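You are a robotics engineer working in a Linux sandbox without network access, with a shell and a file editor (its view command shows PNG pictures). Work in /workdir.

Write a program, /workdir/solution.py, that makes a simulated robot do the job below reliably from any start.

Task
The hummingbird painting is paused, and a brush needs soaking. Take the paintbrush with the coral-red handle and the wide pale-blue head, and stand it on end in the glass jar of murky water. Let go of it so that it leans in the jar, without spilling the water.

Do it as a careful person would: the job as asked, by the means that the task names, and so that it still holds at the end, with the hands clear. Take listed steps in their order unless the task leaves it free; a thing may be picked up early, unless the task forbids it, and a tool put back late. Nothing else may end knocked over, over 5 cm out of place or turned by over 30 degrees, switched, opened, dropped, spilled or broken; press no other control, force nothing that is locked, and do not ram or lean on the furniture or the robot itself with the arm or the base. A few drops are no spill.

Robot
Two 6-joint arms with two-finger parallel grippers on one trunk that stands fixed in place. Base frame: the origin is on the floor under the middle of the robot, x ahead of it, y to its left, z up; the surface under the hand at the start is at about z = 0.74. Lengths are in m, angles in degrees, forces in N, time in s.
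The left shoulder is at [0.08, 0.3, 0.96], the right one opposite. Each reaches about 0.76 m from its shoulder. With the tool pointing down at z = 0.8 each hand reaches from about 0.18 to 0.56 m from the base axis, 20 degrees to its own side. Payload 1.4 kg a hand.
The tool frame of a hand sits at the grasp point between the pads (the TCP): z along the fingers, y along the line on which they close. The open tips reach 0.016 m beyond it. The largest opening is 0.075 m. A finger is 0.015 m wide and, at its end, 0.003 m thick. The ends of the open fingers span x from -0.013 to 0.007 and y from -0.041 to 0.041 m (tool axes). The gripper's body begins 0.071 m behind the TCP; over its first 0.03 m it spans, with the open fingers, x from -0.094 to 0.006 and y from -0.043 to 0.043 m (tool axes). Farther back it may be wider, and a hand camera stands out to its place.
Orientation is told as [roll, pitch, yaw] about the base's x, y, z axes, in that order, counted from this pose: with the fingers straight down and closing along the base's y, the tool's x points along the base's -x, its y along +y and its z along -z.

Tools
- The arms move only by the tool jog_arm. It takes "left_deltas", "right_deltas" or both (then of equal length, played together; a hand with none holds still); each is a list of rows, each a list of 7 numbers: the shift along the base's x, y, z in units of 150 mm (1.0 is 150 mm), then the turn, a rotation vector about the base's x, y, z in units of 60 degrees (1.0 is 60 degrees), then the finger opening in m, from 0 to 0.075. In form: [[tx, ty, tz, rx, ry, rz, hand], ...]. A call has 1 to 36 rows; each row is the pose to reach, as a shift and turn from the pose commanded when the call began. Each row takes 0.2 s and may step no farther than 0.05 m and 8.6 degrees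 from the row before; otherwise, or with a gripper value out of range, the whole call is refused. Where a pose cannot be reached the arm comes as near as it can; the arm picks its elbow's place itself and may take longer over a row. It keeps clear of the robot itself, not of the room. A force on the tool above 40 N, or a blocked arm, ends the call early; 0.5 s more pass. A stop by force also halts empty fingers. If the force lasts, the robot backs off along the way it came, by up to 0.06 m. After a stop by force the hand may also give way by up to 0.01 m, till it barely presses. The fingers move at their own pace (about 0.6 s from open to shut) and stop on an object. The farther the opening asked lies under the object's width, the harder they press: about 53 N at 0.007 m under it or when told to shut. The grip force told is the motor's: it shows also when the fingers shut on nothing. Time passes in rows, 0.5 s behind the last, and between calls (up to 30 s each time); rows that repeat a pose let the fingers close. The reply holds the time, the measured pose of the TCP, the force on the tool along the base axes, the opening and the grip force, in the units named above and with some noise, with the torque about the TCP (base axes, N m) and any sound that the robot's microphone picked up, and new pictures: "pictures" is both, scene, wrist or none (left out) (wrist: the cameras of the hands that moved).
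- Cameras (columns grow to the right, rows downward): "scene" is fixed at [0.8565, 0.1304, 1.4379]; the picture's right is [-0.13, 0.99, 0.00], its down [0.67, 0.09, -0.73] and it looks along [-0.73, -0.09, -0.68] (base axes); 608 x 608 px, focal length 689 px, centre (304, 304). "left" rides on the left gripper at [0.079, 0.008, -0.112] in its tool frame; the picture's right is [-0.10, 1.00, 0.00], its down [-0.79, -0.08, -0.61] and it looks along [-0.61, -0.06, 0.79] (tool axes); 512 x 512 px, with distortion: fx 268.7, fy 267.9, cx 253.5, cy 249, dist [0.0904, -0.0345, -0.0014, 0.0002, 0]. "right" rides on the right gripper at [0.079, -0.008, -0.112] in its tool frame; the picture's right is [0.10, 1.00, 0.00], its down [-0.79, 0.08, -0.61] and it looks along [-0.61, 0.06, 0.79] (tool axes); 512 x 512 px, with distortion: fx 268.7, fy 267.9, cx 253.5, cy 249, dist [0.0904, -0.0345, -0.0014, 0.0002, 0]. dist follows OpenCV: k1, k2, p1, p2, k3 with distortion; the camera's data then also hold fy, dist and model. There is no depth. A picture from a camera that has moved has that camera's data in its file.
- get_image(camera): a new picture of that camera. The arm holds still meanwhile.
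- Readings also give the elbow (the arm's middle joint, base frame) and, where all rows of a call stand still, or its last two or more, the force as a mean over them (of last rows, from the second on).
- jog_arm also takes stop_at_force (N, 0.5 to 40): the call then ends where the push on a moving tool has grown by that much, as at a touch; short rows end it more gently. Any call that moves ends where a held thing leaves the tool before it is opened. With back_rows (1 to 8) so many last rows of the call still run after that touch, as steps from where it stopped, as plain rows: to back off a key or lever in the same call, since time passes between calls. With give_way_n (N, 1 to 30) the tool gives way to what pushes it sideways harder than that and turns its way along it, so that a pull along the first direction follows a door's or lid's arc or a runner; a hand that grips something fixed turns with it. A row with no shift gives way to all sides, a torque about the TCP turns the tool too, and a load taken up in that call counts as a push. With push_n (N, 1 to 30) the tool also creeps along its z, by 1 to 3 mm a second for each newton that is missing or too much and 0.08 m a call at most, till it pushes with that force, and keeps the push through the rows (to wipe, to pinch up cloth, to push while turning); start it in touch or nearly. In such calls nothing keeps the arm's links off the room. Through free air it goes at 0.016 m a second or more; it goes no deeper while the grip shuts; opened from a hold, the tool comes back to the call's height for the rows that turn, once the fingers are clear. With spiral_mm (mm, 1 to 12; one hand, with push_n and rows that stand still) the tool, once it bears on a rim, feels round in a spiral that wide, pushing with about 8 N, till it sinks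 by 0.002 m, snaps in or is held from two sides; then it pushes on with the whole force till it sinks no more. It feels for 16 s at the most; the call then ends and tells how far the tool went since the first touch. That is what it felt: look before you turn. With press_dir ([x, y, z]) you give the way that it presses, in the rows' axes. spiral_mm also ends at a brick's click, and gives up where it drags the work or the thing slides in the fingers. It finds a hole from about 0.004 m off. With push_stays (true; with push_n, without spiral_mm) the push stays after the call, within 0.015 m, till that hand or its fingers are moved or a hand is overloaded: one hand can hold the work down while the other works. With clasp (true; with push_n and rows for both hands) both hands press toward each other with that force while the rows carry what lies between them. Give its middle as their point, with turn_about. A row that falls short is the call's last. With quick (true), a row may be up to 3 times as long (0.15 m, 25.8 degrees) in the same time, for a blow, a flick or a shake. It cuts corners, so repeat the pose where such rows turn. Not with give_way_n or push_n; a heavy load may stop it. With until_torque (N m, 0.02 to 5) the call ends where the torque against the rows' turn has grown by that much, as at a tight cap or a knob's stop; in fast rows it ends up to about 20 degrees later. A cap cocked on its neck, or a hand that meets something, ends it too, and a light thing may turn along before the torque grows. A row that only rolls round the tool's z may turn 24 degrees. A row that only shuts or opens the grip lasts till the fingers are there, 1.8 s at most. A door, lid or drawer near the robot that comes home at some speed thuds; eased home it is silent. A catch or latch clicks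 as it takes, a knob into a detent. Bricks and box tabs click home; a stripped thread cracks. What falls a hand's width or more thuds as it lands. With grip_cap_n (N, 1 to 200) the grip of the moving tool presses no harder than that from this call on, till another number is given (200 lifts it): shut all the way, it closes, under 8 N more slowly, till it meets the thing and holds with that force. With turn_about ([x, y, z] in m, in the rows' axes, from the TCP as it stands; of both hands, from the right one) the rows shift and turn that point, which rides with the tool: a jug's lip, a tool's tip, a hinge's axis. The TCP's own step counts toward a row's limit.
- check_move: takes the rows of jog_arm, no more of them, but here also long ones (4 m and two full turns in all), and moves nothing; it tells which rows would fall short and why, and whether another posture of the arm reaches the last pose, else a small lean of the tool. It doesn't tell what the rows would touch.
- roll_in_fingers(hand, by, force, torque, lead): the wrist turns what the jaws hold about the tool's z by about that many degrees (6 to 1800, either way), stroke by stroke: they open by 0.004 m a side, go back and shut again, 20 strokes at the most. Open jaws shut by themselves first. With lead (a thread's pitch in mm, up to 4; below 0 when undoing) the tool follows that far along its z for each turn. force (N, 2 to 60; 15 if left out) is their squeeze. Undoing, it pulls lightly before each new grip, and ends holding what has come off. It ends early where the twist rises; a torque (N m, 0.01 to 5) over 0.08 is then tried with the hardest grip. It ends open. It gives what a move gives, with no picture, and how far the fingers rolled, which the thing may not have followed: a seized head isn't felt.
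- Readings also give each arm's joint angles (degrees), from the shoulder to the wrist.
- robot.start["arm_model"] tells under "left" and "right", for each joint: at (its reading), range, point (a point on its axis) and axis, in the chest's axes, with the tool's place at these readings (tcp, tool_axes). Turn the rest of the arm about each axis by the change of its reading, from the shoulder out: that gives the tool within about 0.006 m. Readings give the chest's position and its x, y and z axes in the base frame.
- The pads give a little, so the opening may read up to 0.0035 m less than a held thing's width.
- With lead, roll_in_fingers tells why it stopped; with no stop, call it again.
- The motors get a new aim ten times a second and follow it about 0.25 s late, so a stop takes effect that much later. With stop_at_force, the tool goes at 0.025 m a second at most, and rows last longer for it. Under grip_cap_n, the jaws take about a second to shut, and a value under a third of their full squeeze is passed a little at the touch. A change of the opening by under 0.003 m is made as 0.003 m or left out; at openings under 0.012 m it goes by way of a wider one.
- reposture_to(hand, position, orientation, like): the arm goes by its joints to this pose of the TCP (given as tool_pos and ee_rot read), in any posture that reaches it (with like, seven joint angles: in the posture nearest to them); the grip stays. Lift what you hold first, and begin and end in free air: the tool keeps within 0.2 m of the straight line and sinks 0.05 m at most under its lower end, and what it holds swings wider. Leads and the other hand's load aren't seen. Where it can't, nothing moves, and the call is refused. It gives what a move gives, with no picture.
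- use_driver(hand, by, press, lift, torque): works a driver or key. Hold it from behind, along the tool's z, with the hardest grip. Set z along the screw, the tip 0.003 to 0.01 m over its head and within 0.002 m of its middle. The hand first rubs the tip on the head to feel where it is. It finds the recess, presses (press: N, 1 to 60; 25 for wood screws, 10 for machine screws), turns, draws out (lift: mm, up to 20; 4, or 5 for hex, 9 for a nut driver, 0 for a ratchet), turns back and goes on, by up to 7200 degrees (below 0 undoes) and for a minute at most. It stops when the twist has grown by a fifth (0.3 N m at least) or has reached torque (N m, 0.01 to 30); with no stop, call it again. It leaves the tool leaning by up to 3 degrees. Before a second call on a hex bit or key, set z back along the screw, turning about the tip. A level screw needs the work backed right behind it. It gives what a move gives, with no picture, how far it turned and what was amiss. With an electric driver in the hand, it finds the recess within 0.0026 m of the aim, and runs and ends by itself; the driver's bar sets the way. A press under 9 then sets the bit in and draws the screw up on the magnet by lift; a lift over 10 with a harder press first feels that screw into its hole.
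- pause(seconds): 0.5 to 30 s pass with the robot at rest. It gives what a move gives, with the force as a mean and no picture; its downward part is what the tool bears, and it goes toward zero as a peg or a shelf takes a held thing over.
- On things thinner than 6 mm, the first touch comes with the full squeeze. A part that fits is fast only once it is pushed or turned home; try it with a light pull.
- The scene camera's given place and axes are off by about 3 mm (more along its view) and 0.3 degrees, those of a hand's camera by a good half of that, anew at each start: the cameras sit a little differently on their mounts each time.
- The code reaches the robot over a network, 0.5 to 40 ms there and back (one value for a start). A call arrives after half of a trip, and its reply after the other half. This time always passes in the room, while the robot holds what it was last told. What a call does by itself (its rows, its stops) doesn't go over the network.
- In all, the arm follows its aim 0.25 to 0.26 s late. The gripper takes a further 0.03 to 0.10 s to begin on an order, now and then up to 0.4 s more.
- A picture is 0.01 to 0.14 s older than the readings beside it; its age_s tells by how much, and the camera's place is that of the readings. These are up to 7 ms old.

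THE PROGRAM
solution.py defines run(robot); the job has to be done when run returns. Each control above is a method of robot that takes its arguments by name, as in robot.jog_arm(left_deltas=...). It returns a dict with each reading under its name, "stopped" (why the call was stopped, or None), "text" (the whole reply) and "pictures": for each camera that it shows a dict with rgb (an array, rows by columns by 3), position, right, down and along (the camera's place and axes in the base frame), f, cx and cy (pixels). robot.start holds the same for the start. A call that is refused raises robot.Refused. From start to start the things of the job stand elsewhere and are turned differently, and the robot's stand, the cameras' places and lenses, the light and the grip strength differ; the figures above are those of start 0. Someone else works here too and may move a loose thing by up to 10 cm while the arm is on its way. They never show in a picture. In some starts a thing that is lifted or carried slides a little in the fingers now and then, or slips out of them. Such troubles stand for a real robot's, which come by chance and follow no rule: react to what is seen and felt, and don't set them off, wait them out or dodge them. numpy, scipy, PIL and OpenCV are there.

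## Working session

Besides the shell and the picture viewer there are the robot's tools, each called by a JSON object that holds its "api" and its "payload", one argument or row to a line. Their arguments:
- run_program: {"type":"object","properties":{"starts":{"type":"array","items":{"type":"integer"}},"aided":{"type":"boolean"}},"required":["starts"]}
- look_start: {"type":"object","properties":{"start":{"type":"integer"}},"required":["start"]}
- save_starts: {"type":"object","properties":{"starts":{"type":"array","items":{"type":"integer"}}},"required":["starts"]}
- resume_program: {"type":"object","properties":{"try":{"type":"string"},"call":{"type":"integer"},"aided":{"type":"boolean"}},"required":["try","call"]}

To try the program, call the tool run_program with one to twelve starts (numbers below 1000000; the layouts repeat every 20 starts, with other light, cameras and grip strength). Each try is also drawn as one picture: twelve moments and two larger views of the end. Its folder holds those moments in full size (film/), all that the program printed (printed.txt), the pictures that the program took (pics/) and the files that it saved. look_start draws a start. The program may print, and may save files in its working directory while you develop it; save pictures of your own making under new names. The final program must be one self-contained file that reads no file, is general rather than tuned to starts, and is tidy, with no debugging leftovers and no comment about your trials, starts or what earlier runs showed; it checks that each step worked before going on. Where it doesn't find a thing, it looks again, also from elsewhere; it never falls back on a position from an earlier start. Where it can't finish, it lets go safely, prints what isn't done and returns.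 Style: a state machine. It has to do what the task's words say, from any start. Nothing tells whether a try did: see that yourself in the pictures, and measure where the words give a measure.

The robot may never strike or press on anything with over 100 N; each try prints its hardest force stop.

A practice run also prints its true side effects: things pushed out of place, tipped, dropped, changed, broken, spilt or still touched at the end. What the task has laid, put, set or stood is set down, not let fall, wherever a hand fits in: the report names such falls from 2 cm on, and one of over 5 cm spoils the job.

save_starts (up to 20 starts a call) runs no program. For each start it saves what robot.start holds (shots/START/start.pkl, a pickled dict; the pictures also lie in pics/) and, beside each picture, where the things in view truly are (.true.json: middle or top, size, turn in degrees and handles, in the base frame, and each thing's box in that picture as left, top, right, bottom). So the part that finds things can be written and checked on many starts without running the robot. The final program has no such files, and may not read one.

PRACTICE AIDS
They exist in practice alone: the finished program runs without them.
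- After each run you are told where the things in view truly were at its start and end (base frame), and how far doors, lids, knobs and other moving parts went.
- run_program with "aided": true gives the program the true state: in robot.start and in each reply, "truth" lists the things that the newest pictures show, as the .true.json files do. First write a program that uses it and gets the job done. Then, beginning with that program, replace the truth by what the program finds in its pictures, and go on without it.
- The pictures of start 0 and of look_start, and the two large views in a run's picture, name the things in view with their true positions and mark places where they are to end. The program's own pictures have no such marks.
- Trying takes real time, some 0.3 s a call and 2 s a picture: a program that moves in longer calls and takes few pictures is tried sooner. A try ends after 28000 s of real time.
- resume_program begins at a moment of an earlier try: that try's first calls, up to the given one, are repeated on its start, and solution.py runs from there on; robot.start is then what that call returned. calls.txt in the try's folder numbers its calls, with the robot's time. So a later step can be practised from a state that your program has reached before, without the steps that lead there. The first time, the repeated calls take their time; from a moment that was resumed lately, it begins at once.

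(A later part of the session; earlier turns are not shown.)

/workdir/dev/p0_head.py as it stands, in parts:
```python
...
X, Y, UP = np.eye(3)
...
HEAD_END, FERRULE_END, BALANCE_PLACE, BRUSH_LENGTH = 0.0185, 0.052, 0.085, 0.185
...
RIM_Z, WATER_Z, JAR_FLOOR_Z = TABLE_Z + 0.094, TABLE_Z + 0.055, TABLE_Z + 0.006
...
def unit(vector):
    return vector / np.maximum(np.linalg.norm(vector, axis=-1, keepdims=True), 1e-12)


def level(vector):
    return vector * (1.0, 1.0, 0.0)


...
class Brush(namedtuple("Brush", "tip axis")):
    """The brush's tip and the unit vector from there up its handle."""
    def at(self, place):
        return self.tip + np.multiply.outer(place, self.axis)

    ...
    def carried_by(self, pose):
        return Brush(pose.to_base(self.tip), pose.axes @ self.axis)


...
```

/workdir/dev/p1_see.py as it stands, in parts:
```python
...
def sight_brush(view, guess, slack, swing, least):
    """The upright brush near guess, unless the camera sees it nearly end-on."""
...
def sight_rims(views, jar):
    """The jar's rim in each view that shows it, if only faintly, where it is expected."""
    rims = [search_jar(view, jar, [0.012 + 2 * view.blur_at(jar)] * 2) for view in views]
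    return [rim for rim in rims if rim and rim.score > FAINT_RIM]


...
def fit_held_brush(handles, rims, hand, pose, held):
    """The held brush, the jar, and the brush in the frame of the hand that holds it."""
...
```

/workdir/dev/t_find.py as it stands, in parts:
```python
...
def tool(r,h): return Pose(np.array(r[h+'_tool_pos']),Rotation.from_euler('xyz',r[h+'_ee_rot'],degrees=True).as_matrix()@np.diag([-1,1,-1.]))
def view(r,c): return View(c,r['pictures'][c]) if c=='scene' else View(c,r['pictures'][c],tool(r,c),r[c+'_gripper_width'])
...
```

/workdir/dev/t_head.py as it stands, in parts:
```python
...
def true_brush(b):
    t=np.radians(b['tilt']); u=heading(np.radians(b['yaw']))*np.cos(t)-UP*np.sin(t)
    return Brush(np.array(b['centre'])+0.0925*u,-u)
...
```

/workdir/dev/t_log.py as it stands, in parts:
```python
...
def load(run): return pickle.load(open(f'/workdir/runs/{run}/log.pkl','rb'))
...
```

```bash
cd /workdir && cat dev/p4_job.py dev/dbg.py; cat dev/d.sh dev/lk.py dev/t_log.py
```

```text
# ------------------------------------------------------------- state machine

class Job:
    """Each state is a method that does one step, checks it and returns the next state.

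    survey -> approach -> straddle -> pick_up -> lay_down -> back_off -> survey
    pick_up -> carry -> take_watch -> insert -> release -> survey -> finish
    Trouble in any state leads to recover, and too many rounds to give_up.
    """

    MOST_VISITS = 10

    def __init__(self, robot):
        self.rig, self.clutter = Rig(robot), Clutter()
        self.planner, self.plan = Planner(self.rig, None, self.clutter), None
        self.brush = None  # the lying brush, as the grasping hand's camera has it
        self.held = None  # the brush in the tool frame, while it is held
        self.stage = self.watch = 0  # how far along WAY_IN and WATCH_ANGLES the job is
        self.rims = {}  # each watching camera's last sighting of the jar's rim
        self.failures = Counter()  # of each grasp, with the brush lying as it does
        self.problem = "it took too many attempts"

    def run(self):
        state, visits = self.survey, Counter()
        while state:
            visits[state] += 1
            try:
                state = state() if visits[state] <= self.MOST_VISITS else self.give_up
            except Trouble as trouble:
                self.problem, state = str(trouble), self.recover

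    @property
    def hand(self):
        return self.plan.grasp.hand

    # States

    def survey(self):
        """Find jar and brush and plan the grasp, looking from further places if need be."""
        brushes, jars, plan = [], [], None
        for lookout in (None,) + LOOKOUTS:
            views = self.look_over_table(lookout)
            brushes += [(view, brush) for view in views if (brush := find_lying_brush(view))]
            jars += [(view, jar) for view in views if (jar := find_jar(view)) is not None]
            brush, jar = sharpest(brushes), sharpest(jars)
            self.planner = Planner(self.rig, jar, self.clutter)
            if brushes and jars:
                if self.plan and shift_between(brush, self.plan.brush) > 0.03:
                    self.failures.clear()
                plan = self.planner.plan(flattened(brush), self.failures)
                if plan.room >= 0.005:
                    break
            elif jars and stands_in_jar(views, jar):
                return self.finish
        if not plan:
            self.problem = f"the {'brush' if jars else 'jar'} was not found"
            return self.give_up
        if plan.room < Planner.TOO_TIGHT:
            self.problem = "no arm can safely take the brush there"
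            return self.give_up
        self.plan, self.brush = plan, plan.brush
        return self.approach

    def approach(self):
        """Bring the open fingers down over the handle, aiming anew with the hand's camera."""
        self.park(other(self.hand))
        self.rig.openings[self.hand] = OPENING
        self.travel(self.hand, self.over_brush(LOOK_HEIGHT))
        for height, slack in ((LOOK_HEIGHT, 0.035), (0.05, 0.02), (0.02, 0.02)):
            self.track_brush(slack)
            self.rig.follow(self.hand, [self.over_brush(height)])
        return self.straddle

    def straddle(self):
        """Set the fingertips on the table on both sides of the handle."""
        for _ in range(4):
            self.track_brush(0.015)
            if self.handle_between_fingers(across=0.004, along=0.006):
                break
            self.rig.follow(self.hand, [self.over_brush(0.02)])
        self.rig.touch_down(self.hand)
        self.track_brush(0.015)
        if not self.handle_between_fingers(across=0.01, along=0.014):
            raise Trouble("the fingers did not come down round the handle")
        return self.pick_up

    def pick_up(self):
        """Pinch the handle and lift it off the table."""
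        self.rig.grip(self.hand, 0.0)
        self.check_grip("the fingers missed the handle")
        place = self.brush.place_of(self.rig.pose(self.hand).to_base(PINCH))
        self.held = in_fingers(self.plan.grasp._replace(place=place))
        self.rig.shift(self.hand, 0.06 * UP)
        self.check_grip()
        return self.lay_down if self.plan.spot else self.carry

    def lay_down(self):
        """Lay the brush where it can be grasped for the jar."""
        self.put_down(self.plan.spot)
        return self.back_off

    def back_off(self):
        """Lift the empty hand to where its camera sees the brush's surroundings."""
        self.rise()
        return self.survey

    def carry(self):
        """Hold the brush head down over the jar."""
        self.stage, self.watch, self.rims = 0, 0, {}
        self.park(other(self.hand))
        if self.jar_has_moved([self.rig.look("scene")]):
            return self.follow_jar
        aim, away = brush_in_jar(self.rig.arms[self.hand], self.planner.jar, 0)
        self.travel(self.hand, holding_pose(self.held, aim, away))
        self.check_grip()
        return self.take_watch

    def take_watch(self):
        """Bring the free hand's camera to a place that it has not yet watched from."""
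        if self.watch == len(WATCH_ANGLES):
            raise Trouble("no camera showed both the brush's head and the jar")
        watcher = other(self.hand)
        self.rig.openings[watcher] = WIDE_OPEN
        self.travel(watcher, self.planner.watch_pose(self.hand, WATCH_ANGLES[self.watch]))
        self.rims.pop(watcher, None)
        self.watch += 1
        return self.insert

    def insert(self):
        """Steer the tip along WAY_IN, going on only from where the cameras show it on course."""
        arm = self.rig.arms[self.hand]
        for _ in range(12):
            pose, views = self.rig.pose(self.hand), [self.rig.look(name) for name in CAMERAS]
            if self.jar_has_moved([view for view in views if view.name != self.hand]):
                return self.follow_jar
            guess, rims = self.held.carried_by(pose), list(self.rims.values())
            handles = [handle for view in views if (handle := sight_brush(view, guess, 0.04, 30, 0.8))]
            if not self.sees_enough(handles, rims):
                return self.take_watch
            brush, jar, self.held = fit_held_brush(handles, rims, self.hand, pose, self.held)
            miss = brush.tip - brush_in_jar(arm, jar, self.stage)[0].tip
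            if np.linalg.norm(level(miss)) < 0.009 and abs(miss[2]) < 0.015:
                self.stage += 1
            self.steer(brush, brush_in_jar(arm, jar, self.stage)[0])
            if self.stage == len(WAY_IN) - 1:
                return self.release
        raise Trouble("the brush could not be steered into the jar")

    def follow_jar(self):
        """The jar has been moved: go after it, with a new grasp if this one does not reach it."""
        self.rise()
        if self.planner.final_grasps[self.plan.grasp] < -0.005:
            raise Trouble("the jar was moved out of the holding arm's reach")
        return self.carry

    def release(self):
        """Let the handle tip onto the rim and draw the fingers back."""
        self.let_go()
        self.rig.shift(self.hand, 0.03 * UP - 0.07 * self.rig.pose(self.hand).axes[:, 2])
        return self.survey

    def finish(self):
        self.clear_hands()
        print("Done: the brush leans head down in the jar.")

    def recover(self):
        """Get clear upwards, then start afresh with the brush on the table."""
        if not self.plan:
            return self.survey
        self.failures[self.plan.grasp] += 1
        if self.holds_brush():
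            self.rise()
            _, self.plan = self.planner.plan_to_lay_down(self.plan.grasp, self.brush)
            return self.lay_down
        self.let_go()
        return self.back_off

    def give_up(self):
        """Put the brush down if it is still held, and get the hands clear."""
        if self.holds_brush():
            _, plan = self.planner.plan_to_lay_down(self.plan.grasp, self.brush)
            for spot in (plan.spot, self.brush):
                with suppress(Trouble):
                    self.rise()
                    self.put_down(spot)
                    break
        self.clear_hands()
        print(f"Not done: the brush is not seen standing in the jar; {self.problem}.")

    # Checks

    def track_brush(self, slack):
        """Update the lying brush from the grasping hand's camera; it must be within slack of where it was."""
        seen = track_lying_brush(self.rig.look(self.hand), self.brush)
        if not seen or shift_between(seen, self.brush) > slack:
            raise Trouble("the brush did not stay where it was seen")
        self.brush = flattened(seen)

    def handle_between_fingers(self, across, along):
        pose, axis = self.rig.pose(self.hand), self.brush.axis
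        miss = self.brush.at(self.plan.grasp.place) - pose.to_base(PINCH)
        return (abs(miss @ np.cross(UP, axis)) < across and abs(miss @ axis) < along
                and abs(axis @ pose.axes[:, 1]) < 0.12)

    def check_grip(self, problem="the brush slipped from the fingers"):
        if not self.rig.holds_handle(self.hand):
            raise Trouble(problem)

    def holds_brush(self):
        return self.held and self.rig.holds_handle(self.hand)

    def jar_has_moved(self, views):
        """Keep the views' sightings of the rim, unless they show the jar elsewhere; then plan for that place."""
        moved = find_moved_jar(views, self.planner.jar)
        for rim in sight_rims(views, self.planner.jar) if moved is None else ():
            last, self.rims[rim.view.name] = self.rims.get(rim.view.name, rim), rim
            if min(rim.score, last.score) > PLAIN_RIM and np.linalg.norm(rim.thing - last.thing) > 0.012:
                moved = fit_jar(rim)
        if moved is not None:
            self.planner = Planner(self.rig, moved, self.clutter)
        return moved is not None

    def sees_enough(self, handles, rims):
        """Until the tip is in the jar, one picture must show brush and rim; at first the head must show too."""
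        together = any(handle.view is rim.view for handle, rim in product(handles, rims))
        head = any(HEAD_END in handle.marks.places for handle in handles)
        return WAY_IN[self.stage][1] < RIM_Z or together and (head or self.stage > 0)

    # Motions

    def look_over_table(self, lookout):
        for hand in self.innermost_first() if lookout else ():
            self.rig.openings[hand] = WIDE_OPEN
            self.park(hand, lookout)
        views = [self.rig.look(name) for name in CAMERAS]
        for view in views:
            self.clutter.carve(view, [ball for hand in HANDS if hand != view.name
                                      for ball in zip(self.rig.balls(hand), Arm.RADII)])
        return views

    def travel(self, hand, goal):
        load = self.held if self.held and hand == self.hand else None
        self.rig.follow(hand, self.planner.route(hand, goal, load))

    def park(self, hand, lookout=PARKED):
        (x, y, z), azimuth, tilt = lookout
        side = self.rig.arms[hand].side
        goal = aimed_pose((x, side * y, z), side * azimuth, tilt)
        if np.linalg.norm(self.rig.pose(hand).position - goal.position) > 0.02:
            self.travel(hand, goal)

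    def innermost_first(self):
        return sorted(HANDS, key=lambda hand: self.rig.arms[hand].side * self.rig.pose(hand).position[1])

    def clear_hands(self):
        for hand in self.innermost_first():
            with suppress(Trouble):
                self.park(hand)

    def rise(self):
        """Go straight up, as far as the arm allows, till hand and brush are clear of the things."""
        pose = self.rig.pose(self.hand)
        top = RIM_Z + GRIP_PLACE + 0.03 if self.held and pose.position[2] > RIM_Z else TABLE_Z + 0.14
        for lift in np.arange(top - pose.position[2], 0.01, -0.02):
            if self.rig.arms[self.hand].joints(pose.shifted(lift * UP))[1] > 2:
                self.rig.shift(self.hand, lift * UP)
                return

    def over_brush(self, height):
        return grasp_pose(self.plan.grasp, self.brush).shifted(height * UP)

    def steer(self, brush, aim):
        """Move the holding hand by what takes the brush to aim."""
        pose, swing = self.rig.pose(self.hand), swing_onto(brush.axis, aim.axis)
        self.rig.settle(self.hand, Pose(aim.tip + swing @ (pose.position - brush.tip), swing @ pose.axes))
        self.check_grip()

    def put_down(self, spot):
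        goal = grasp_pose(self.plan.grasp, spot)
        self.park(other(self.hand))
        self.travel(self.hand, goal.shifted(0.06 * UP))
        self.rig.follow(self.hand, [goal.shifted(0.02 * UP)], step=0.01)
        self.rig.touch_down(self.hand)
        self.let_go()

    def let_go(self):
        self.held = None
        self.rig.grip(self.hand, OPENING)


def run(robot):
    Job(robot).run()


# ---- DEBUG (dev builds only)
import pickle, time, traceback
_LOG, _T, _OUT, _EXTRA = [], {}, [], True
def _p(*a): _OUT.append(' '.join(str(x) for x in a))
def _r(v, k=1000, n=1): return (np.asarray(v, float) * k).round(n).tolist()
def _note(r):
    for t in r.get('truth') or []:
        if t['name'] in ('wide paintbrush', 'water jar'): _T[t['name']] = t
def _tb():
    b = _T.get('wide paintbrush')
    if not b: return None
    t = np.radians(b['tilt']); u = heading(np.radians(b['yaw'])) * np.cos(t) - UP * np.sin(t)
    return Brush(np.array(b['centre']) + 0.0925 * u, -u)
def _tj(): return level(np.array(_T['water jar']['centre'])) + RIM_Z * UP if 'water jar' in _T else None
class _Robot:
    def __init__(s, robot): s.r = robot; s.start = robot.start; s.Refused = robot.Refused; s.last = robot.start; _note(robot.start)
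    def jog_arm(s, **kw):
        r = s.r.jog_arm(**kw); s.last = r; h = [k for k in kw if k.endswith('_deltas')][0][:-7]; rows = kw[h + '_deltas']
        extra = [l for l in r['text'].split('\n') if not l.startswith(('time_s', 'left_', 'right_', 'chest', 'left joints', 'right joints'))]
        _p('    jog', h[0], len(rows), _r(rows[-1][:3], 150), 't', r['time_s'], _r(r[h + '_tool_pos']), r[h + '_ee_rot'], 'F', r[h + '_ft_force'], 'w', r[h + '_gripper_width'], r['stopped'] or '', extra or '')
        return r
    def get_image(s, camera):
        r = s.r.get_image(camera=camera); _note(r); d = {k: v for k, v in s.last.items() if k not in ('pictures', 'truth', 'arm_model')}; d.update(r); d['T'] = dict(_T)
        d['state'] = _STATE[0]; d['stage'] = _J[0].stage; d['job'] = {k: (tuple(v) if v is not None else None) for k, v in (('held', _J[0].held), ('grasp', _J[0].plan and _J[0].plan.grasp), ('brush', _J[0].brush), ('jar', _J[0].planner.jar))}
        _LOG.append((camera, d)); _p('    look', camera, '#%d' % (len(_LOG) - 1)); return r
    def __getattr__(s, n): return getattr(s.r, n)
_STATE, _J, _SEQ = [''], [None], []
def _wrap(name):
    f = getattr(Job, name)
    def g(self, *a):
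        _STATE[0] = name; _SEQ.append(name); _p('==', name, self.plan and tuple(self.plan.grasp), self.plan and self.plan.spot and _r(self.plan.spot.at(0.09), 1, 2), '')
        try: return f(self, *a)
        except Trouble as t: _p('!! TROUBLE', t); _SEQ.append('!%s' % str(t)[:70]); raise
    setattr(Job, name, g)
for _n in ('survey', 'approach', 'straddle', 'pick_up', 'lay_down', 'carry', 'take_watch', 'follow_jar', 'back_off', 'insert', 'release', 'finish', 'recover', 'give_up'):
    if hasattr(Job, _n): _wrap(_n)
def _marks(s): return '%s:%.2f/%d%s' % (s.view.name[0], s.score, len(s.marks.places), ''.join(k for k, p in zip('hft', (HEAD_END, FERRULE_END, BRUSH_LENGTH)) if p in s.marks.places))
_fit_scene, _fit_lying, _plan, _stands = fit_scene, fit_lying_brush, Planner.plan, stands_in_jar
def fit_scene(brush, jar, bs, js, hold=None):
    b, j, e = _fit_scene(brush, jar, bs, js, hold); T, J = _tb(), _tj()
    msg = ['  fit B', [_marks(s) for s in bs], 'J', [_marks(s) for s in js], 'tip-jar', _r(b.tip - j), 'lean %.0f' % angle_between(b.axis, UP)]
    if hold: job = _J[0]; hand = job.hand; h = b.seen_from(job.rig.pose(hand).corrected(e[hand])); msg += ['st', job.stage]; msg += ['place %.0f tilt %.0f' % (1000 * h.place_of(PINCH), np.degrees(np.arcsin(-h.axis[2])))]
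    if T: msg += ['ERR tip', _r(b.tip - j - T.tip + J), 'mid', _r(b.at(.1) - j - T.at(.1) + J), 'ax %.0f' % angle_between(b.axis, T.axis), 'jar', _r((j - J)[:2])]
    _p(*msg); return b, j, e
def fit_lying_brush(s):
    b = _fit_lying(s); T = _tb(); v = s.view
    _p('  lying', _marks(s), _r(b.at(GRIP_PLACE)), 'in tool', v.tool and _r(v.tool.to_tool(b.at(GRIP_PLACE)) - PINCH), 'ERR', T and _r(b.at(GRIP_PLACE) - T.at(GRIP_PLACE)))
    return b
def _plan2(self, *a):
    p = _plan(self, *a); _p('  plan room %.0f' % (1000 * p.room), p.grasp and tuple(p.grasp), p.spot and _r(p.spot.at(0.09), 1, 2), 'jar', _r(self.jar), 'true', _tj()); return p
Planner.plan = _plan2
def stands_in_jar(*a):
    r = _stands(*a); _p('  stands', r); return r
def run(robot):
    R = _Robot(robot); job = _J[0] = Job(R)
    try:
        job.run()
        if _EXTRA:
            _STATE[0] = 'extra'
            for l in LOOKOUTS: job.look_over_table(l)
    except Exception: _p(traceback.format_exc()); _SEQ.append('CRASH ' + traceback.format_exc()[-400:])
    finally:
        pickle.dump(_LOG, open('log.pkl', 'wb')); open('dbg.txt', 'w').write('\n'.join(_OUT) + '\n')
        print(' '.join(_SEQ), 't', R.last['time_s'])
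#!/bin/sh
# d.sh RUN : compact debug log
grep -v 'jog . 1 .0.0, 0.0, -2.0' /workdir/runs/$1/dbg.txt | awk '/^    look/{l=l" "$3;next}{if(l!=""){printf "%s ",l;l=""};print}' | sed 's/, /,/g; s/  */ /g' | cut -c1-${2:-230}
"""lk.py RUN COLS SIZE idx... -> /tmp/a.png ; with no idx lists looks"""
import sys,pickle,numpy as np,cv2
L=pickle.load(open(f'/workdir/runs/{sys.argv[1]}/log.pkl','rb'))
if len(sys.argv)==2:
    for i,(c,d) in enumerate(L):
        b=d['T'].get('wide paintbrush',{}); print(i,c,d['state'],d['time_s'],b.get('centre'),b.get('yaw'),b.get('tilt'),b.get('foot_top_z'),d['T'].get('water jar',{}).get('centre'))
else:
    cols,size=int(sys.argv[2]),int(sys.argv[3]); ims=[]
    for i in map(int,sys.argv[4:]):
        c,d=L[i]; im=cv2.resize(d['pictures'][c]['rgb'][...,::-1].copy(),(size,size),interpolation=cv2.INTER_AREA); cv2.putText(im,f"{i} {c} {d['state']}",(4,16),0,.5,(0,255,255),1); ims.append(im)
    ims+=[0*ims[0]]*(-len(ims)%cols)
    cv2.imwrite('/tmp/a.png',np.vstack([np.hstack(ims[i:i+cols]) for i in range(0,len(ims),cols)]))
from t_plan import *
import glob
def load(run): return pickle.load(open(f'/workdir/runs/{run}/log.pkl','rb'))
def rig_at(run,d):
    s=int(run.split('start')[1]); r=FR(); r.start=pickle.load(open(f'/workdir/shots/{s%20}/start.pkl','rb')); rig=Rig(r); rig.reading=d; return rig
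def clutter_of(run,states=('extra',),first=True):
    C=Clutter(); L=load(run); T={}
    for i,(c,d) in enumerate(L):
        if d['state'] in states or first and i<3:
            rig=rig_at(run,d); C.carve(view(d,c),[b for h in HANDS if h!=c for b in zip(rig.balls(h),Arm.RADII)])
        for t in d.get('truth') or []: T.setdefault(t['name'],t)
    return C,rig,T,L
```

```bash
cd /workdir && ls runs | tail -30; sh dev/d.sh 009_start14 260 | grep -E 'fit B|plan room|stands|TROUB|==' | head -70
```

```text
005_start3
006_start1
006_start2
006_start4
006_start5
006_start6
006_start7
007_start0
007_start1
007_start4
007_start6
008_start1
008_start10
008_start11
008_start12
008_start2
008_start3
008_start5
008_start7
008_start8
008_start9
009_start10
009_start13
009_start14
009_start15
009_start16
009_start17
009_start18
009_start19
009_start7
== survey None None 
 plan room 19 ('right',0.116,0,1) None jar [487.3,134.8,834.0] true [0.491 0.134 0.834]
== approach ('right',0.116,0,1) None 
== straddle ('right',0.116,0,1) None 
== pick_up ('right',0.116,0,1) None 
== carry ('right',0.116,0,1) None 
== take_watch ('right',0.116,0,1) None 
== insert ('right',0.116,0,1) None 
 #9 #10 #11 == take_watch ('right',0.116,0,1) None 
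== insert ('right',0.116,0,1) None 
 #12 #13 #14 fit B ['l:1.22/17hft','r:1.15/7f'] J ['s:0.79/48','l:0.89/48'] tip-jar [4.5,0.8,33.5] lean 12 st 0 place 121 tilt -1 ERR tip [-16.7,4.7,9.0] mid [-15.2,3.8,9.0] ax 1 jar [-3.8,1.0]
 #15 #16 #17 fit B ['l:1.15/17hft','r:1.23/7f'] J ['s:0.75/47','l:0.84/46'] tip-jar [3.1,1.2,15.7] lean 12 st 1 place 121 tilt -1 ERR tip [-15.3,4.6,9.2] mid [-15.5,3.7,9.3] ax 1 jar [-3.3,0.9]
 #18 #19 #20 fit B ['l:1.14/15hft','r:1.05/7f'] J ['s:0.59/40','l:0.81/47'] tip-jar [-0.3,-0.8,-20.5] lean 16 st 2 place 121 tilt -0 ERR tip [-14.5,3.6,10.0] mid [-15.7,3.2,10.3] ax 1 jar [-3.6,1.0]
 #21 #22 #23 fit B ['l:1.11/16hft','r:1.04/7f'] J ['s:0.59/40','l:0.81/46'] tip-jar [-2.4,-6.2,-45.3] lean 21 st 3 place 121 tilt 0 ERR tip [-11.8,4.4,8.9] mid [-14.5,3.4,9.9] ax 2 jar [-3.6,1.0]
== release ('right',0.116,0,1) None 
== survey ('right',0.116,0,1) None 
 #24 #25 #26 stands False
 #27 #28 #29 stands False
 #30 #31 #32 stands False
 #33 #34 #35 stands False
== give_up ('right',0.116,0,1) None 
```

```bash
cd /workdir && python3 dev/lk.py 009_start14 | tail -45; cat dev/t_find.py dev/t_plan.py
```

```text
0 scene survey 0.0 [0.414, -0.131, 0.744] -158.0 0 [0.739, 0.748] [0.491, 0.134, 0.787]
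1 left survey 0.0 [0.414, -0.131, 0.744] -158.0 0 [0.739, 0.748] [0.491, 0.134, 0.787]
2 right survey 0.0 [0.414, -0.131, 0.744] -158.0 0 [0.739, 0.748] [0.491, 0.134, 0.787]
3 right approach 15.7 [0.414, -0.131, 0.744] -158.0 0 [0.739, 0.748] [0.491, 0.134, 0.787]
4 right approach 16.5 [0.414, -0.131, 0.744] -158.0 0 [0.739, 0.748] [0.491, 0.134, 0.787]
5 right approach 17.6 [0.414, -0.131, 0.744] -158.0 0 [0.739, 0.748] [0.491, 0.134, 0.787]
6 right straddle 18.5 [0.414, -0.131, 0.744] -158.0 0 [0.739, 0.748] [0.491, 0.134, 0.787]
7 right straddle 29.2 [0.414, -0.131, 0.744] -158.0 0 [0.739, 0.748] [0.491, 0.134, 0.787]
8 scene carry 31.5 [0.405, -0.128, 0.79] -158.0 2 [0.784, 0.796] [0.491, 0.134, 0.787]
9 scene insert 43.7 [0.523, 0.146, 0.949] -124.0 79 [0.859, 1.04] [0.491, 0.134, 0.787]
10 left insert 43.7 [0.523, 0.146, 0.949] -124.0 79 [0.859, 1.04] [0.491, 0.134, 0.787]
11 right insert 43.7 [0.523, 0.146, 0.949] -124.0 79 [0.859, 1.04] [0.491, 0.134, 0.787]
12 scene insert 48.5 [0.523, 0.146, 0.949] -124.0 78 [0.858, 1.039] [0.491, 0.134, 0.787]
13 left insert 48.5 [0.523, 0.146, 0.949] -124.0 78 [0.858, 1.039] [0.491, 0.134, 0.787]
14 right insert 48.5 [0.523, 0.146, 0.949] -124.0 78 [0.858, 1.039] [0.491, 0.134, 0.787]
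15 scene insert 49.6 [0.521, 0.146, 0.931] -127.0 78 [0.84, 1.021] [0.491, 0.134, 0.787]
16 left insert 49.6 [0.521, 0.146, 0.931] -127.0 78 [0.84, 1.021] [0.491, 0.134, 0.787]
17 right insert 49.6 [0.521, 0.146, 0.931] -127.0 78 [0.84, 1.021] [0.491, 0.134, 0.787]
18 scene insert 51.9 [0.524, 0.149, 0.892] -134.0 73 [0.804, 0.981] [0.491, 0.134, 0.787]
19 left insert 51.9 [0.524, 0.149, 0.892] -134.0 73 [0.804, 0.981] [0.491, 0.134, 0.787]
20 right insert 51.9 [0.524, 0.149, 0.892] -134.0 73 [0.804, 0.981] [0.491, 0.134, 0.787]
21 scene insert 53.6 [0.526, 0.149, 0.865] -135.0 67 [0.779, 0.951] [0.491, 0.134, 0.787]
22 left insert 53.6 [0.526, 0.149, 0.865] -135.0 67 [0.779, 0.951] [0.491, 0.134, 0.787]
23 right insert 53.6 [0.526, 0.149, 0.865] -135.0 67 [0.779, 0.951] [0.491, 0.134, 0.787]
24 scene survey 59.6 [0.51, 0.143, 0.821] -133.0 56 [0.742, 0.899] [0.495, 0.134, 0.787]
25 left survey 59.6 [0.51, 0.143, 0.821] -133.0 56 [0.742, 0.899] [0.495, 0.134, 0.787]
26 right survey 59.6 [0.51, 0.143, 0.821] -133.0 56 [0.742, 0.899] [0.495, 0.134, 0.787]
27 scene survey 73.4 [0.51, 0.143, 0.821] -133.0 56 [0.742, 0.899] [0.495, 0.134, 0.787]
28 left survey 73.4 [0.51, 0.143, 0.821] -133.0 56 [0.742, 0.899] [0.495, 0.134, 0.787]
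29 right survey 73.4 [0.51, 0.143, 0.821] -133.0 56 [0.742, 0.899] [0.495, 0.134, 0.787]
30 scene survey 92.7 [0.51, 0.143, 0.821] -133.0 56 [0.742, 0.899] [0.495, 0.134, 0.787]
31 left survey 92.7 [0.51, 0.143, 0.821] -133.0 56 [0.742, 0.899] [0.495, 0.134, 0.787]
32 right survey 92.7 [0.51, 0.143, 0.821] -133.0 56 [0.742, 0.899] [0.495, 0.134, 0.787]
33 scene survey 107.8 [0.51, 0.143, 0.821] -133.0 56 [0.742, 0.899] [0.495, 0.134, 0.787]
34 left survey 107.8 [0.51, 0.143, 0.821] -133.0 56 [0.742, 0.899] [0.495, 0.134, 0.787]
35 right survey 107.8 [0.51, 0.143, 0.821] -133.0 56 [0.742, 0.899] [0.495, 0.134, 0.787]
36 scene extra 138.7 [0.51, 0.143, 0.821] -133.0 56 [0.742, 0.899] [0.495, 0.134, 0.787]
37 left extra 138.7 [0.51, 0.143, 0.821] -133.0 56 [0.742, 0.899] [0.495, 0.134, 0.787]
38 right extra 138.7 [0.51, 0.143, 0.821] -133.0 56 [0.742, 0.899] [0.495, 0.134, 0.787]
39 scene extra 154.8 [0.51, 0.143, 0.821] -133.0 56 [0.742, 0.899] [0.495, 0.134, 0.787]
40 left extra 154.8 [0.51, 0.143, 0.821] -133.0 56 [0.742, 0.899] [0.495, 0.134, 0.787]
41 right extra 154.8 [0.51, 0.143, 0.821] -133.0 56 [0.742, 0.899] [0.495, 0.134, 0.787]
42 scene extra 166.7 [0.51, 0.143, 0.821] -133.0 56 [0.742, 0.899] [0.495, 0.134, 0.787]
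43 left extra 166.7 [0.51, 0.143, 0.821] -133.0 56 [0.742, 0.899] [0.495, 0.134, 0.787]
44 right extra 166.7 [0.51, 0.143, 0.821] -133.0 56 [0.742, 0.899] [0.495, 0.134, 0.787]
import sys,pickle,time,json; sys.path.insert(0,'/workdir/dev')
exec(''.join(open(f'/workdir/dev/{n}.py').read() for n in('p0_head','p1_see')))
from kin import truth
def tool(r,h): return Pose(np.array(r[h+'_tool_pos']),Rotation.from_euler('xyz',r[h+'_ee_rot'],degrees=True).as_matrix()@np.diag([-1,1,-1.]))
def view(r,c): return View(c,r['pictures'][c]) if c=='scene' else View(c,r['pictures'][c],tool(r,c),r[c+'_gripper_width'])
if __name__=='__main__':
  for s in range(int(sys.argv[1]),int(sys.argv[2])):
    d=pickle.load(open(f'/workdir/shots/{s}/start.pkl','rb')); t=truth(s); b=t['wide paintbrush']; line=f'{s:2d}'; t0=time.time()
    for c in('scene','left','right'):
        v=view(d,c); S=search_brush(v,Brush(WORK_CENTRE+LYING_Z*UP-FERRULE_END*X,X),Y,WORK_REACH,180); line+=' |'
        if S:
            B=fit_lying_brush(S); e=np.linalg.norm(B.at(0.0925)[:2]-b['centre'][:2])*1000
            line+=f" B{S.score:.2f} {e:3.0f}mm {angle_between(level(-B.axis),heading(np.radians(b['yaw']))):3.0f}d {''.join(k if p in S.marks.places else '-' for k,p in zip('hft',(HEAD_END,FERRULE_END,BRUSH_LENGTH)))}"
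        else: line+=' '*21
        S=search_jar(v,WORK_CENTRE,WORK_REACH)
        line+=f" J{S.score:.2f} {np.linalg.norm(fit_jar(S)[:2]-t['water jar']['centre'][:2])*1000:3.0f}mm" if S else ' '*12
    print(line,'%.1fs'%(time.time()-t0))
from t_find import *
exec(''.join(open(f'/workdir/dev/{n}.py').read() for n in('p2_arm','p3_plan')))
class FR: pass
def setup(s):
    d=pickle.load(open(f'/workdir/shots/{s}/start.pkl','rb')); r=FR(); r.start=d; return d,Rig(r),truth(s)
def true_brush(b):
    t=np.radians(b['tilt']); u=heading(np.radians(b['yaw']))*np.cos(t)-UP*np.sin(t); return Brush(np.array(b['centre'])+0.0925*u,-u)
def px(p): return (int((0.6-p[1])*330),int((0.8-p[0])*330))
if __name__=='__main__':
    ims=[]
    for s in range(20):
        d,rig,t=setup(s); C=Clutter(); t0=time.time()
        for c in('scene','left','right'):
            C.carve(view(d,c),[b for h in HANDS if h!=c for b in zip(rig.balls(h),Arm.RADII)])
        jar=level(np.array(t['water jar']['centre']))+RIM_Z*UP; B=true_brush(t['wide paintbrush']); P=Planner(rig,jar,C); p=P.plan(B,Counter())
        q=''
        if p.spot: p2=P.plan(p.spot,Counter()); q=f"-> {p.spot.at(0.09)[:2].round(2)} turn {angle_between(p.spot.axis,B.axis):.0f} then {p2.room*1000:.0f} {tuple(p2.grasp)} {p2.spot is None}"
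        print(s,f'{p.room*1000:.0f}',tuple(p.grasp),q,'%.1fs'%(time.time()-t0))
        im=np.full((230,400,3),255,np.uint8); H=(P.field==0).sum(2)
        for i,j in zip(*np.nonzero(H)): cv2.circle(im,px(C.cells[i,j,0]),3,(int(230-25*H[i,j]),)*3,-1)
        for n,th in t.items():
            if n.startswith(('bottle of','pot of','water')): cv2.circle(im,px(th['centre']),int(th['size'][0]*165),(0,160,0),1)
        for b,col in((B,(0,0,255)),(p.spot,(255,0,0))):
            if b: cv2.line(im,px(b.tip),px(b.at(.185)),col,1); cv2.circle(im,px(b.tip),3,col,-1)
        cv2.putText(im,str(s),(190,20),0,.6,(255,0,255),2); cv2.rectangle(im,(0,0),(399,229),(0,0,0)); ims.append(im)
    cv2.imwrite('/tmp/a.png',np.vstack([np.hstack(ims[i:i+4]) for i in range(0,20,4)]))
    a=rig.arms['left']; q,_=a.joints(rig.pose('left')); print(a.pose(q).position-rig.pose('left').position,abs(a.pose(q).axes-rig.pose('left').axes).max(),aimed_pose([0,0,0],0,30).axes.round(2))
```

```bash
cd /workdir && python3 dev/lk.py 009_start14 3 500 9 10 11 12 13 14 24 25 26
```

```text
(no output)
```

View /tmp/a.png

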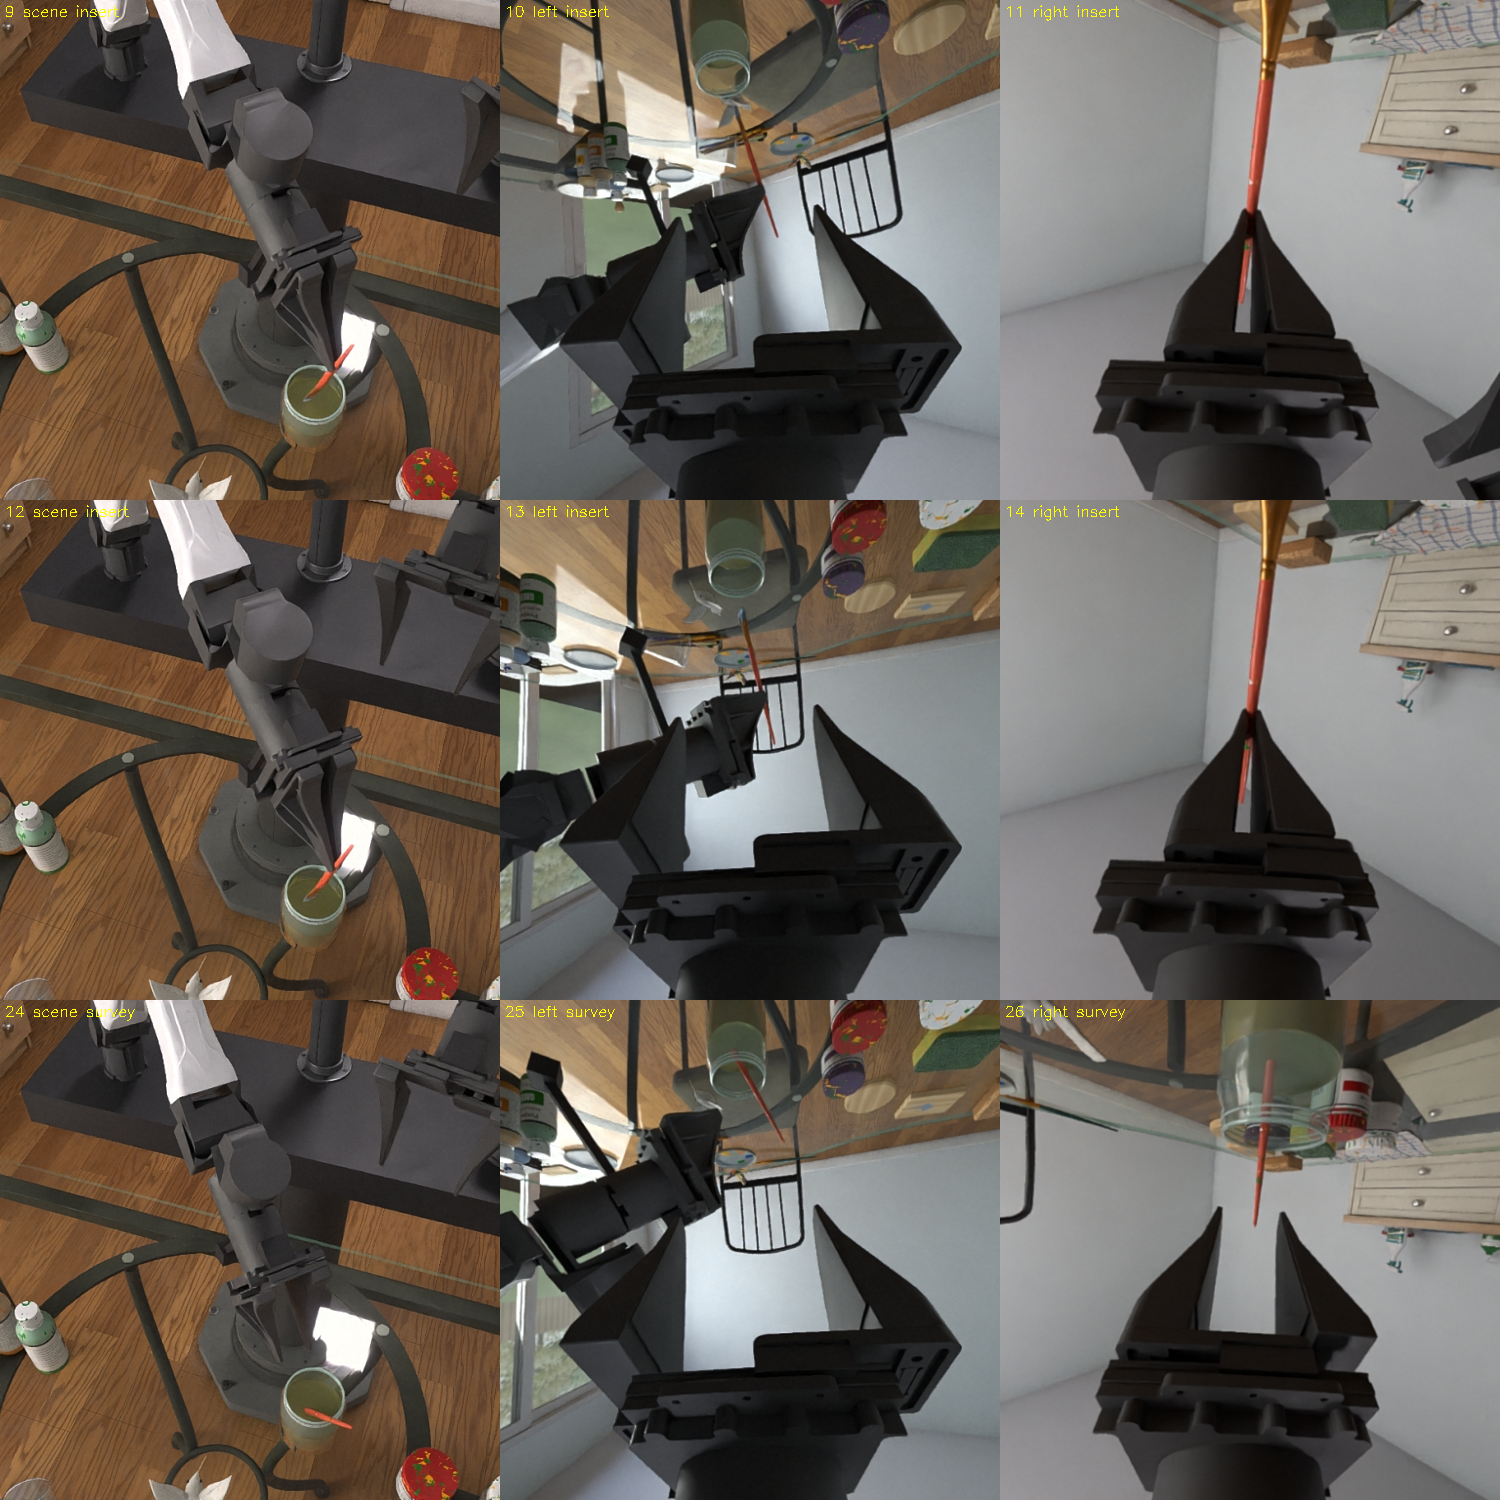

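```bash
cd /workdir
for r in runs/00[789]_*; do n=$(basename $r); echo "$n: $(grep 'fit B' $r/dbg.txt | grep 'st ' | sed -E "s/.*fit B (\[[^]]*\]).* st ([0-9]).*ERR tip (\[[^]]*\]).*/\2 \3/" | tr -d ' ' | tr '\n' ' ') | $(grep 'fit B' $r/dbg.txt | grep 'st 0' | head -1 | sed -E "s/.*fit B (.*) tip-jar.*/\1/" | tr -d " '")"; done
```

```text
007_start0: 0[6.4,7.2,1.0] 0[0.0,0.0,-1.5] 1[-0.1,0.5,-1.1] 2[-1.4,2.6,-0.4] 3[1.2,2.4,-0.8]  | [l:0.95/17hft,r:1.26/8hf]J[s:0.87/47,l:0.59/34]
007_start1: 0[-96.4,22.2,-48.9] 0[-85.5,21.5,-45.9] 1[-93.8,17.7,-46.0] 2[-97.3,7.5,-48.8] 2[-99.6,22.1,-63.6] 2[-77.7,33.9,-41.4] 2[-95.4,7.2,-45.9] 2[-88.2,29.9,-64.3] 2[-88.8,25.8,-45.1] 2[-96.2,7.1,-44.9] 2[-93.5,22.9,-50.3] 3[-86.6,23.6,-46.5]  | [l:0.87/7,r:0.93/15ft]J[r:0.88/48,s:0.71/42]
007_start4: 0[-0.7,-0.0,-2.0] 0[0.8,0.2,-2.7] 1[0.3,-0.0,-2.4] 2[1.1,0.2,-2.6] 3[1.2,0.0,0.0]  | [s:1.49/18hft,l:1.23/17hft,r:1.09/7f]J[s:0.93/48,l:0.84/48]
007_start6: 0[1.3,0.7,-1.6] 0[3.3,5.2,-3.3] 1[0.1,-2.3,-1.3] 2[-2.3,0.0,-1.5] 3[-4.8,0.1,-0.7]  | [s:1.35/14hf,l:1.22/7f,r:1.37/16hft]J[s:0.83/46,r:0.81/44]
008_start1: 0[-3.0,-6.3,2.1] 0[-2.9,-4.0,1.7] 1[-3.2,-4.2,2.5] 2[-2.7,-5.4,1.0] 3[-2.1,-3.8,1.2]  | [l:1.15/7f,r:0.94/17hft]J[s:0.70/42,r:0.87/48]
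008_start10:  | 
008_start11: 0[-3.1,1.8,-0.6] 1[-4.3,2.8,-0.5] 2[-3.0,1.7,-3.0] 3[-4.3,3.9,-2.3]  | [l:1.26/16hft,r:1.25/7f]J[s:0.85/47,l:0.60/34]
008_start12: 0[0.8,-1.5,-1.8] 1[2.1,-0.6,-2.8] 2[0.2,-0.4,-3.4] 3[2.3,-1.2,-3.0]  | [s:1.16/18hft,l:1.17/16hft,r:1.07/7f]J[s:0.91/48,l:0.81/47]
008_start2: 0[1.0,-0.1,-0.8] 0[1.1,-0.3,-1.2] 1[0.7,-0.6,-1.9] 2[0.2,0.1,-2.1] 3[1.1,0.1,0.7]  | [s:1.33/18hft,l:1.22/7f,r:1.07/16ft]J[s:0.90/48,r:0.85/46]
008_start3: 0[0.2,-1.8,-1.3] 1[1.3,-2.2,-1.4] 2[0.4,-1.9,-1.6] 3[0.4,-2.8,-2.4]  | [s:1.58/18hft,l:1.04/7f,r:1.35/17hft]J[s:0.92/48,r:0.86/47]
008_start5: 0[1.1,0.7,-1.3] 0[-3.3,-2.8,0.8] 1[-0.8,1.1,-1.0] 2[-0.5,-6.8,-0.8] 2[-1.5,-8.4,0.5] 3[-1.7,-6.4,-0.2]  | [s:1.33/18hft,l:0.93/7f,r:0.96/16ft]J[s:0.89/48,r:0.82/48]
008_start7: 0[2.6,2.4,-2.2] 0[1.8,4.7,-1.1] 1[0.2,2.9,-2.7] 2[0.1,3.4,-4.0] 3[-0.4,2.2,-3.1]  | [s:1.47/18hft,l:1.21/7f,r:1.23/17hft]J[s:0.87/48,r:0.90/48]
008_start8: 0[0.6,-0.6,-2.2] 0[1.2,-1.0,-2.3] 1[-0.4,-0.8,-2.0] 2[-0.9,-0.6,-2.8] 3[-3.3,0.1,-1.8]  | [s:1.60/18hft,l:1.14/6f,r:1.34/17hft]J[s:0.91/48,r:0.93/47]
008_start9: 0[2.4,-3.7,1.7] 0[-1.8,-3.9,2.2] 1[-1.3,-1.9,0.8] 2[-3.5,-4.0,1.4] 3[-3.0,-3.1,-0.5]  | [s:1.03/13hft,l:1.15/7f,r:1.34/18hft]J[s:0.59/36,r:0.70/41]
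009_start10: 0[0.2,1.0,-2.9] 0[1.2,2.8,-2.9] 1[-0.3,2.8,-3.4] 2[0.2,3.1,-2.7] 3[-0.7,2.2,-2.3]  | [s:1.40/17hft,l:1.24/7f,r:1.38/16hft]J[s:0.92/48,r:0.91/48]
009_start13: 0[1.7,0.2,-2.5] 0[1.3,-0.3,-3.0] 1[-6.5,6.6,4.5] 1[-5.3,6.8,2.9] 2[-7.4,7.4,5.1] 3[-2.2,5.7,4.8]  | [s:1.26/18hft,l:1.04/16hft,r:1.14/6f]J[s:0.92/48,l:0.54/32]
009_start14: 0[-16.7,4.7,9.0] 1[-15.3,4.6,9.2] 2[-14.5,3.6,10.0] 3[-11.8,4.4,8.9]  | [l:1.22/17hft,r:1.15/7f]J[s:0.79/48,l:0.89/48]
009_start15: 0[-0.3,0.2,-3.2] 1[-1.6,0.8,-2.8] 2[0.1,1.6,-3.0] 3[-3.2,0.4,-3.0]  | [s:1.43/18hft,l:1.16/16ft,r:1.12/7f]J[s:0.94/48,l:0.54/31]
009_start16: 0[0.4,-2.2,0.0] 0[-0.4,-2.0,0.7] 1[-0.1,-1.9,-0.4] 2[-0.2,-1.0,-0.9] 3[-1.1,-1.4,-0.9]  | [s:1.38/18hft,l:1.02/7f,r:1.45/16hft]J[s:0.91/48,r:0.80/44]
009_start17: 0[1.0,-1.2,0.7] 0[-0.1,-3.2,0.0] 1[0.4,-3.6,0.2] 2[-2.6,-11.3,5.0] 3[1.5,-7.3,4.1]  | [s:1.20/18hft,l:1.21/6f,r:1.15/16ft]J[s:0.91/48,r:0.87/47]
009_start18: 0[-1.1,2.1,-0.8] 1[-1.2,3.1,-1.3] 2[-2.7,2.5,-0.6] 3[-2.4,2.0,-0.0]  | [s:1.30/18hft,l:1.02/15ft,r:1.24/6f]J[s:0.88/48,l:0.81/46]
009_start19: 0[2.4,-2.2,-2.2] 1[-0.5,-0.2,-2.6] 2[0.6,-0.6,-4.2] 3[1.9,-0.5,-3.3]  | [s:1.35/18hft,l:1.07/15ft,r:1.13/6f]J[s:0.93/48,l:0.58/31]
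009_start7: 0[1.2,2.3,-2.1] 1[0.2,0.7,-1.6] 2[1.3,2.3,-3.8] 3[1.6,3.9,-1.3]  | [s:1.35/18hft,l:1.20/7f,r:1.25/17hft]J[s:0.87/48,r:0.91/48]
```

```bash
cd /workdir/dev && cat > t_ins.py <<'E'
"""replay insertion fits: t_ins.py GLOB [noscene]"""
from t_log import *
import os
def mk(s): return '%s:%.2f/%d%s' % (s.view.name[0], s.score, len(s.marks.places), ''.join(k for k, p in zip('hft', (HEAD_END, FERRULE_END, BRUSH_LENGTH)) if p in s.marks.places))
def steps(run):
    L=load(run); i=0
    while i<len(L)-2:
        if L[i][1]['state']=='insert' and L[i][0]=='scene' and 'job' in L[i][1]:
            yield i,[view(d,c) for c,d in L[i:i+3]],L[i+2][1]; i+=3
        else: i+=1
def tj(d): return level(np.array(d['T']['water jar']['centre']))+RIM_Z*UP
if __name__=='__main__':
  allerr=[]
  for run in sorted(os.path.basename(p) for g in sys.argv[1].split(',') for p in glob.glob('/workdir/runs/'+g)):
    rims={}; out=[]
    for i,views,d in steps(run):
        j=d['job']; hand=j['grasp'][0]; held=Brush(*j['held']); pose=tool(d,hand); jar=np.array(j['jar'])
        for rim in sight_rims(views,jar): rims[rim.view.name]=rim
        guess=held.carried_by(pose)
        if 'noscene' in sys.argv: views=views[1:]
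        hs=[h for v in views if (h:=sight_brush(v,guess,0.04,30,0.8))]
        if not rims or len(hs)<2: out.append('-'); continue
        b,J,_=fit_held_brush(hs,list(rims.values()),hand,pose,held); T=true_brush(d['T']['wide paintbrush'])
        e=(b.tip-J-T.tip+tj(d))*1000; allerr.append((d['stage'],np.hypot(*e[:2]),e[2]))
        sc=view(load(run)[i][1],'scene'); s=np.linalg.norm(np.cross(T.axis,unit(T.at(.09)-sc.position)))
        out.append('%d %.0f,%.0f s%.2f %s'%(d['stage'],np.hypot(*e[:2]),e[2],s,''.join(mk(h)[2:] for h in hs if h.view.name=='scene')))
    print(run,' | '.join(out),flush=True)
  a=np.array(allerr)
  for st in range(4): m=a[a[:,0]==st]; print(st,len(m),'xy rms %.1f max %.1f  z mean %.1f sd %.1f max %.1f'%(np.sqrt((m[:,1]**2).mean()),m[:,1].max(),m[:,2].mean(),m[:,2].std(),abs(m[:,2]).max()))
E
OMP_NUM_THREADS=1 python3 t_ins.py '009_*' > /tmp/i1.txt 2>&1 & OMP_NUM_THREADS=1 python3 t_ins.py '008_*' > /tmp/i2.txt 2>&1; wait; cat /tmp/i1.txt /tmp/i2.txt
```

```text
009_start10 0 1,-3 s0.70 1.40/17hft | 0 3,-3 s0.71 1.42/17hft | 1 3,-3 s0.65 1.23/17hft | 2 3,-3 s0.63 1.13/17hft | 3 2,-2 s0.63 1.05/15ft
009_start13 0 2,-3 s0.37 1.26/18hft | 0 1,-3 s0.43 1.33/18hft | 1 9,4 s0.42  | 1 9,3 s0.40  | 2 10,5 s0.32  | -
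009_start14 0 19,9 s0.36  | 0 17,9 s0.36  | 1 16,9 s0.34  | 2 15,10 s0.28  | 3 13,9 s0.28 
009_start15 0 0,-3 s0.59 1.43/18hft | 1 2,-3 s0.52 1.29/18hft | 2 2,-3 s0.45 1.15/18hft | 3 1,-0 s0.40 
009_start16 0 2,0 s0.77 1.38/18hft | 0 2,1 s0.75 1.30/18hft | 1 2,-0 s0.73 1.35/17ft | 2 1,-1 s0.67 1.10/18hft | 3 1,-0 s0.63 1.14/16ft
009_start17 0 2,1 s0.55 1.20/18hft | 0 3,0 s0.54 1.24/18hft | 1 4,0 s0.52 1.22/18hft | 2 12,5 s0.46  | 3 19,6 s0.46 
009_start18 0 2,-1 s0.49 1.30/18hft | 1 3,-1 s0.45 1.09/18hft | 2 4,-1 s0.38  | 3 1,0 s0.35 
009_start19 0 3,-2 s0.64 1.35/18hft | 1 0,-3 s0.64 1.34/18hft | 2 1,-4 s0.62 1.16/17ft | 3 2,-3 s0.59 0.95/16ft
009_start7 0 3,-2 s0.62 1.35/18hft | 1 1,-2 s0.59 1.24/18hft | 2 3,-4 s0.52 1.08/17hft | 3 4,-1 s0.51 0.94/17hft
0 14 xy rms 7.1 max 18.7  z mean -0.0 sd 3.9 max 9.0
1 10 xy rms 6.7 max 16.0  z mean 0.5 sd 3.8 max 9.2
2 9 xy rms 7.5 max 15.0  z mean 0.6 sd 4.7 max 10.0
3 8 xy rms 8.1 max 18.5  z mean 1.0 sd 3.9 max 8.9
008_start1 0 7,2 s0.86  | 0 5,2 s0.85  | 1 5,2 s0.84  | 2 6,1 s0.83  | 3 5,-0 s0.82 
008_start10 
008_start11 0 3,-1 s0.36  | 1 5,-1 s0.33  | 2 3,-3 s0.32  | 3 6,-2 s0.31 
008_start12 0 2,-2 s0.57 1.16/18hft | 1 2,-3 s0.49 1.15/18hft | 2 1,-3 s0.45 1.11/14 | 3 0,-0 s0.48 1.11/17ft
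008_start2 0 1,-1 s0.63 1.47/18hft | 0 1,-1 s0.61 1.33/18hft | 0 1,-1 s0.60 1.38/18hft | 1 1,-2 s0.56 1.38/18hft | 2 0,-2 s0.53 1.32/18hft | 3 1,-0 s0.53 1.15/17ft
008_start3 0 2,-1 s0.61 1.58/18hft | 1 3,-1 s0.57 1.56/18hft | 2 2,-2 s0.53 1.40/18hft | 3 3,2 s0.51 1.31/17ft
008_start5 0 1,-1 s0.52 1.33/18hft | 0 4,1 s0.44  | 1 1,-1 s0.47 1.05/18hft | 2 7,-1 s0.41  | 2 9,1 s0.43  | 3 7,-0 s0.42 
008_start7 0 3,-2 s0.64 1.47/18hft | 0 5,-1 s0.57 1.42/18hft | 1 3,-3 s0.54 1.25/18hft | 2 3,-4 s0.52 1.19/18hft | 3 2,-3 s0.50 1.04/18hft
008_start8 0 1,-2 s0.62 1.60/18hft | 0 2,-2 s0.54 1.51/18hft | 1 1,-2 s0.52 1.45/18hft | 2 1,-3 s0.49 1.34/16hft | 3 4,-2 s0.46 1.16/12ft
008_start9 0 4,2 s0.77 1.03/13hft | 0 7,3 s0.77  | 0 4,2 s0.77 1.35/18hft | 1 2,1 s0.75 1.44/17ft | 2 5,1 s0.73 1.09/18hft | 3 2,0 s0.71 1.16/16ft
0 17 xy rms 3.8 max 7.4  z mean -0.3 sd 1.7 max 3.1
1 9 xy rms 3.0 max 5.2  z mean -1.0 sd 1.6 max 2.8
2 10 xy rms 4.6 max 8.5  z mean -1.5 sd 1.8 max 4.0
3 9 xy rms 3.9 max 6.6  z mean -0.7 sd 1.4 max 3.1
```

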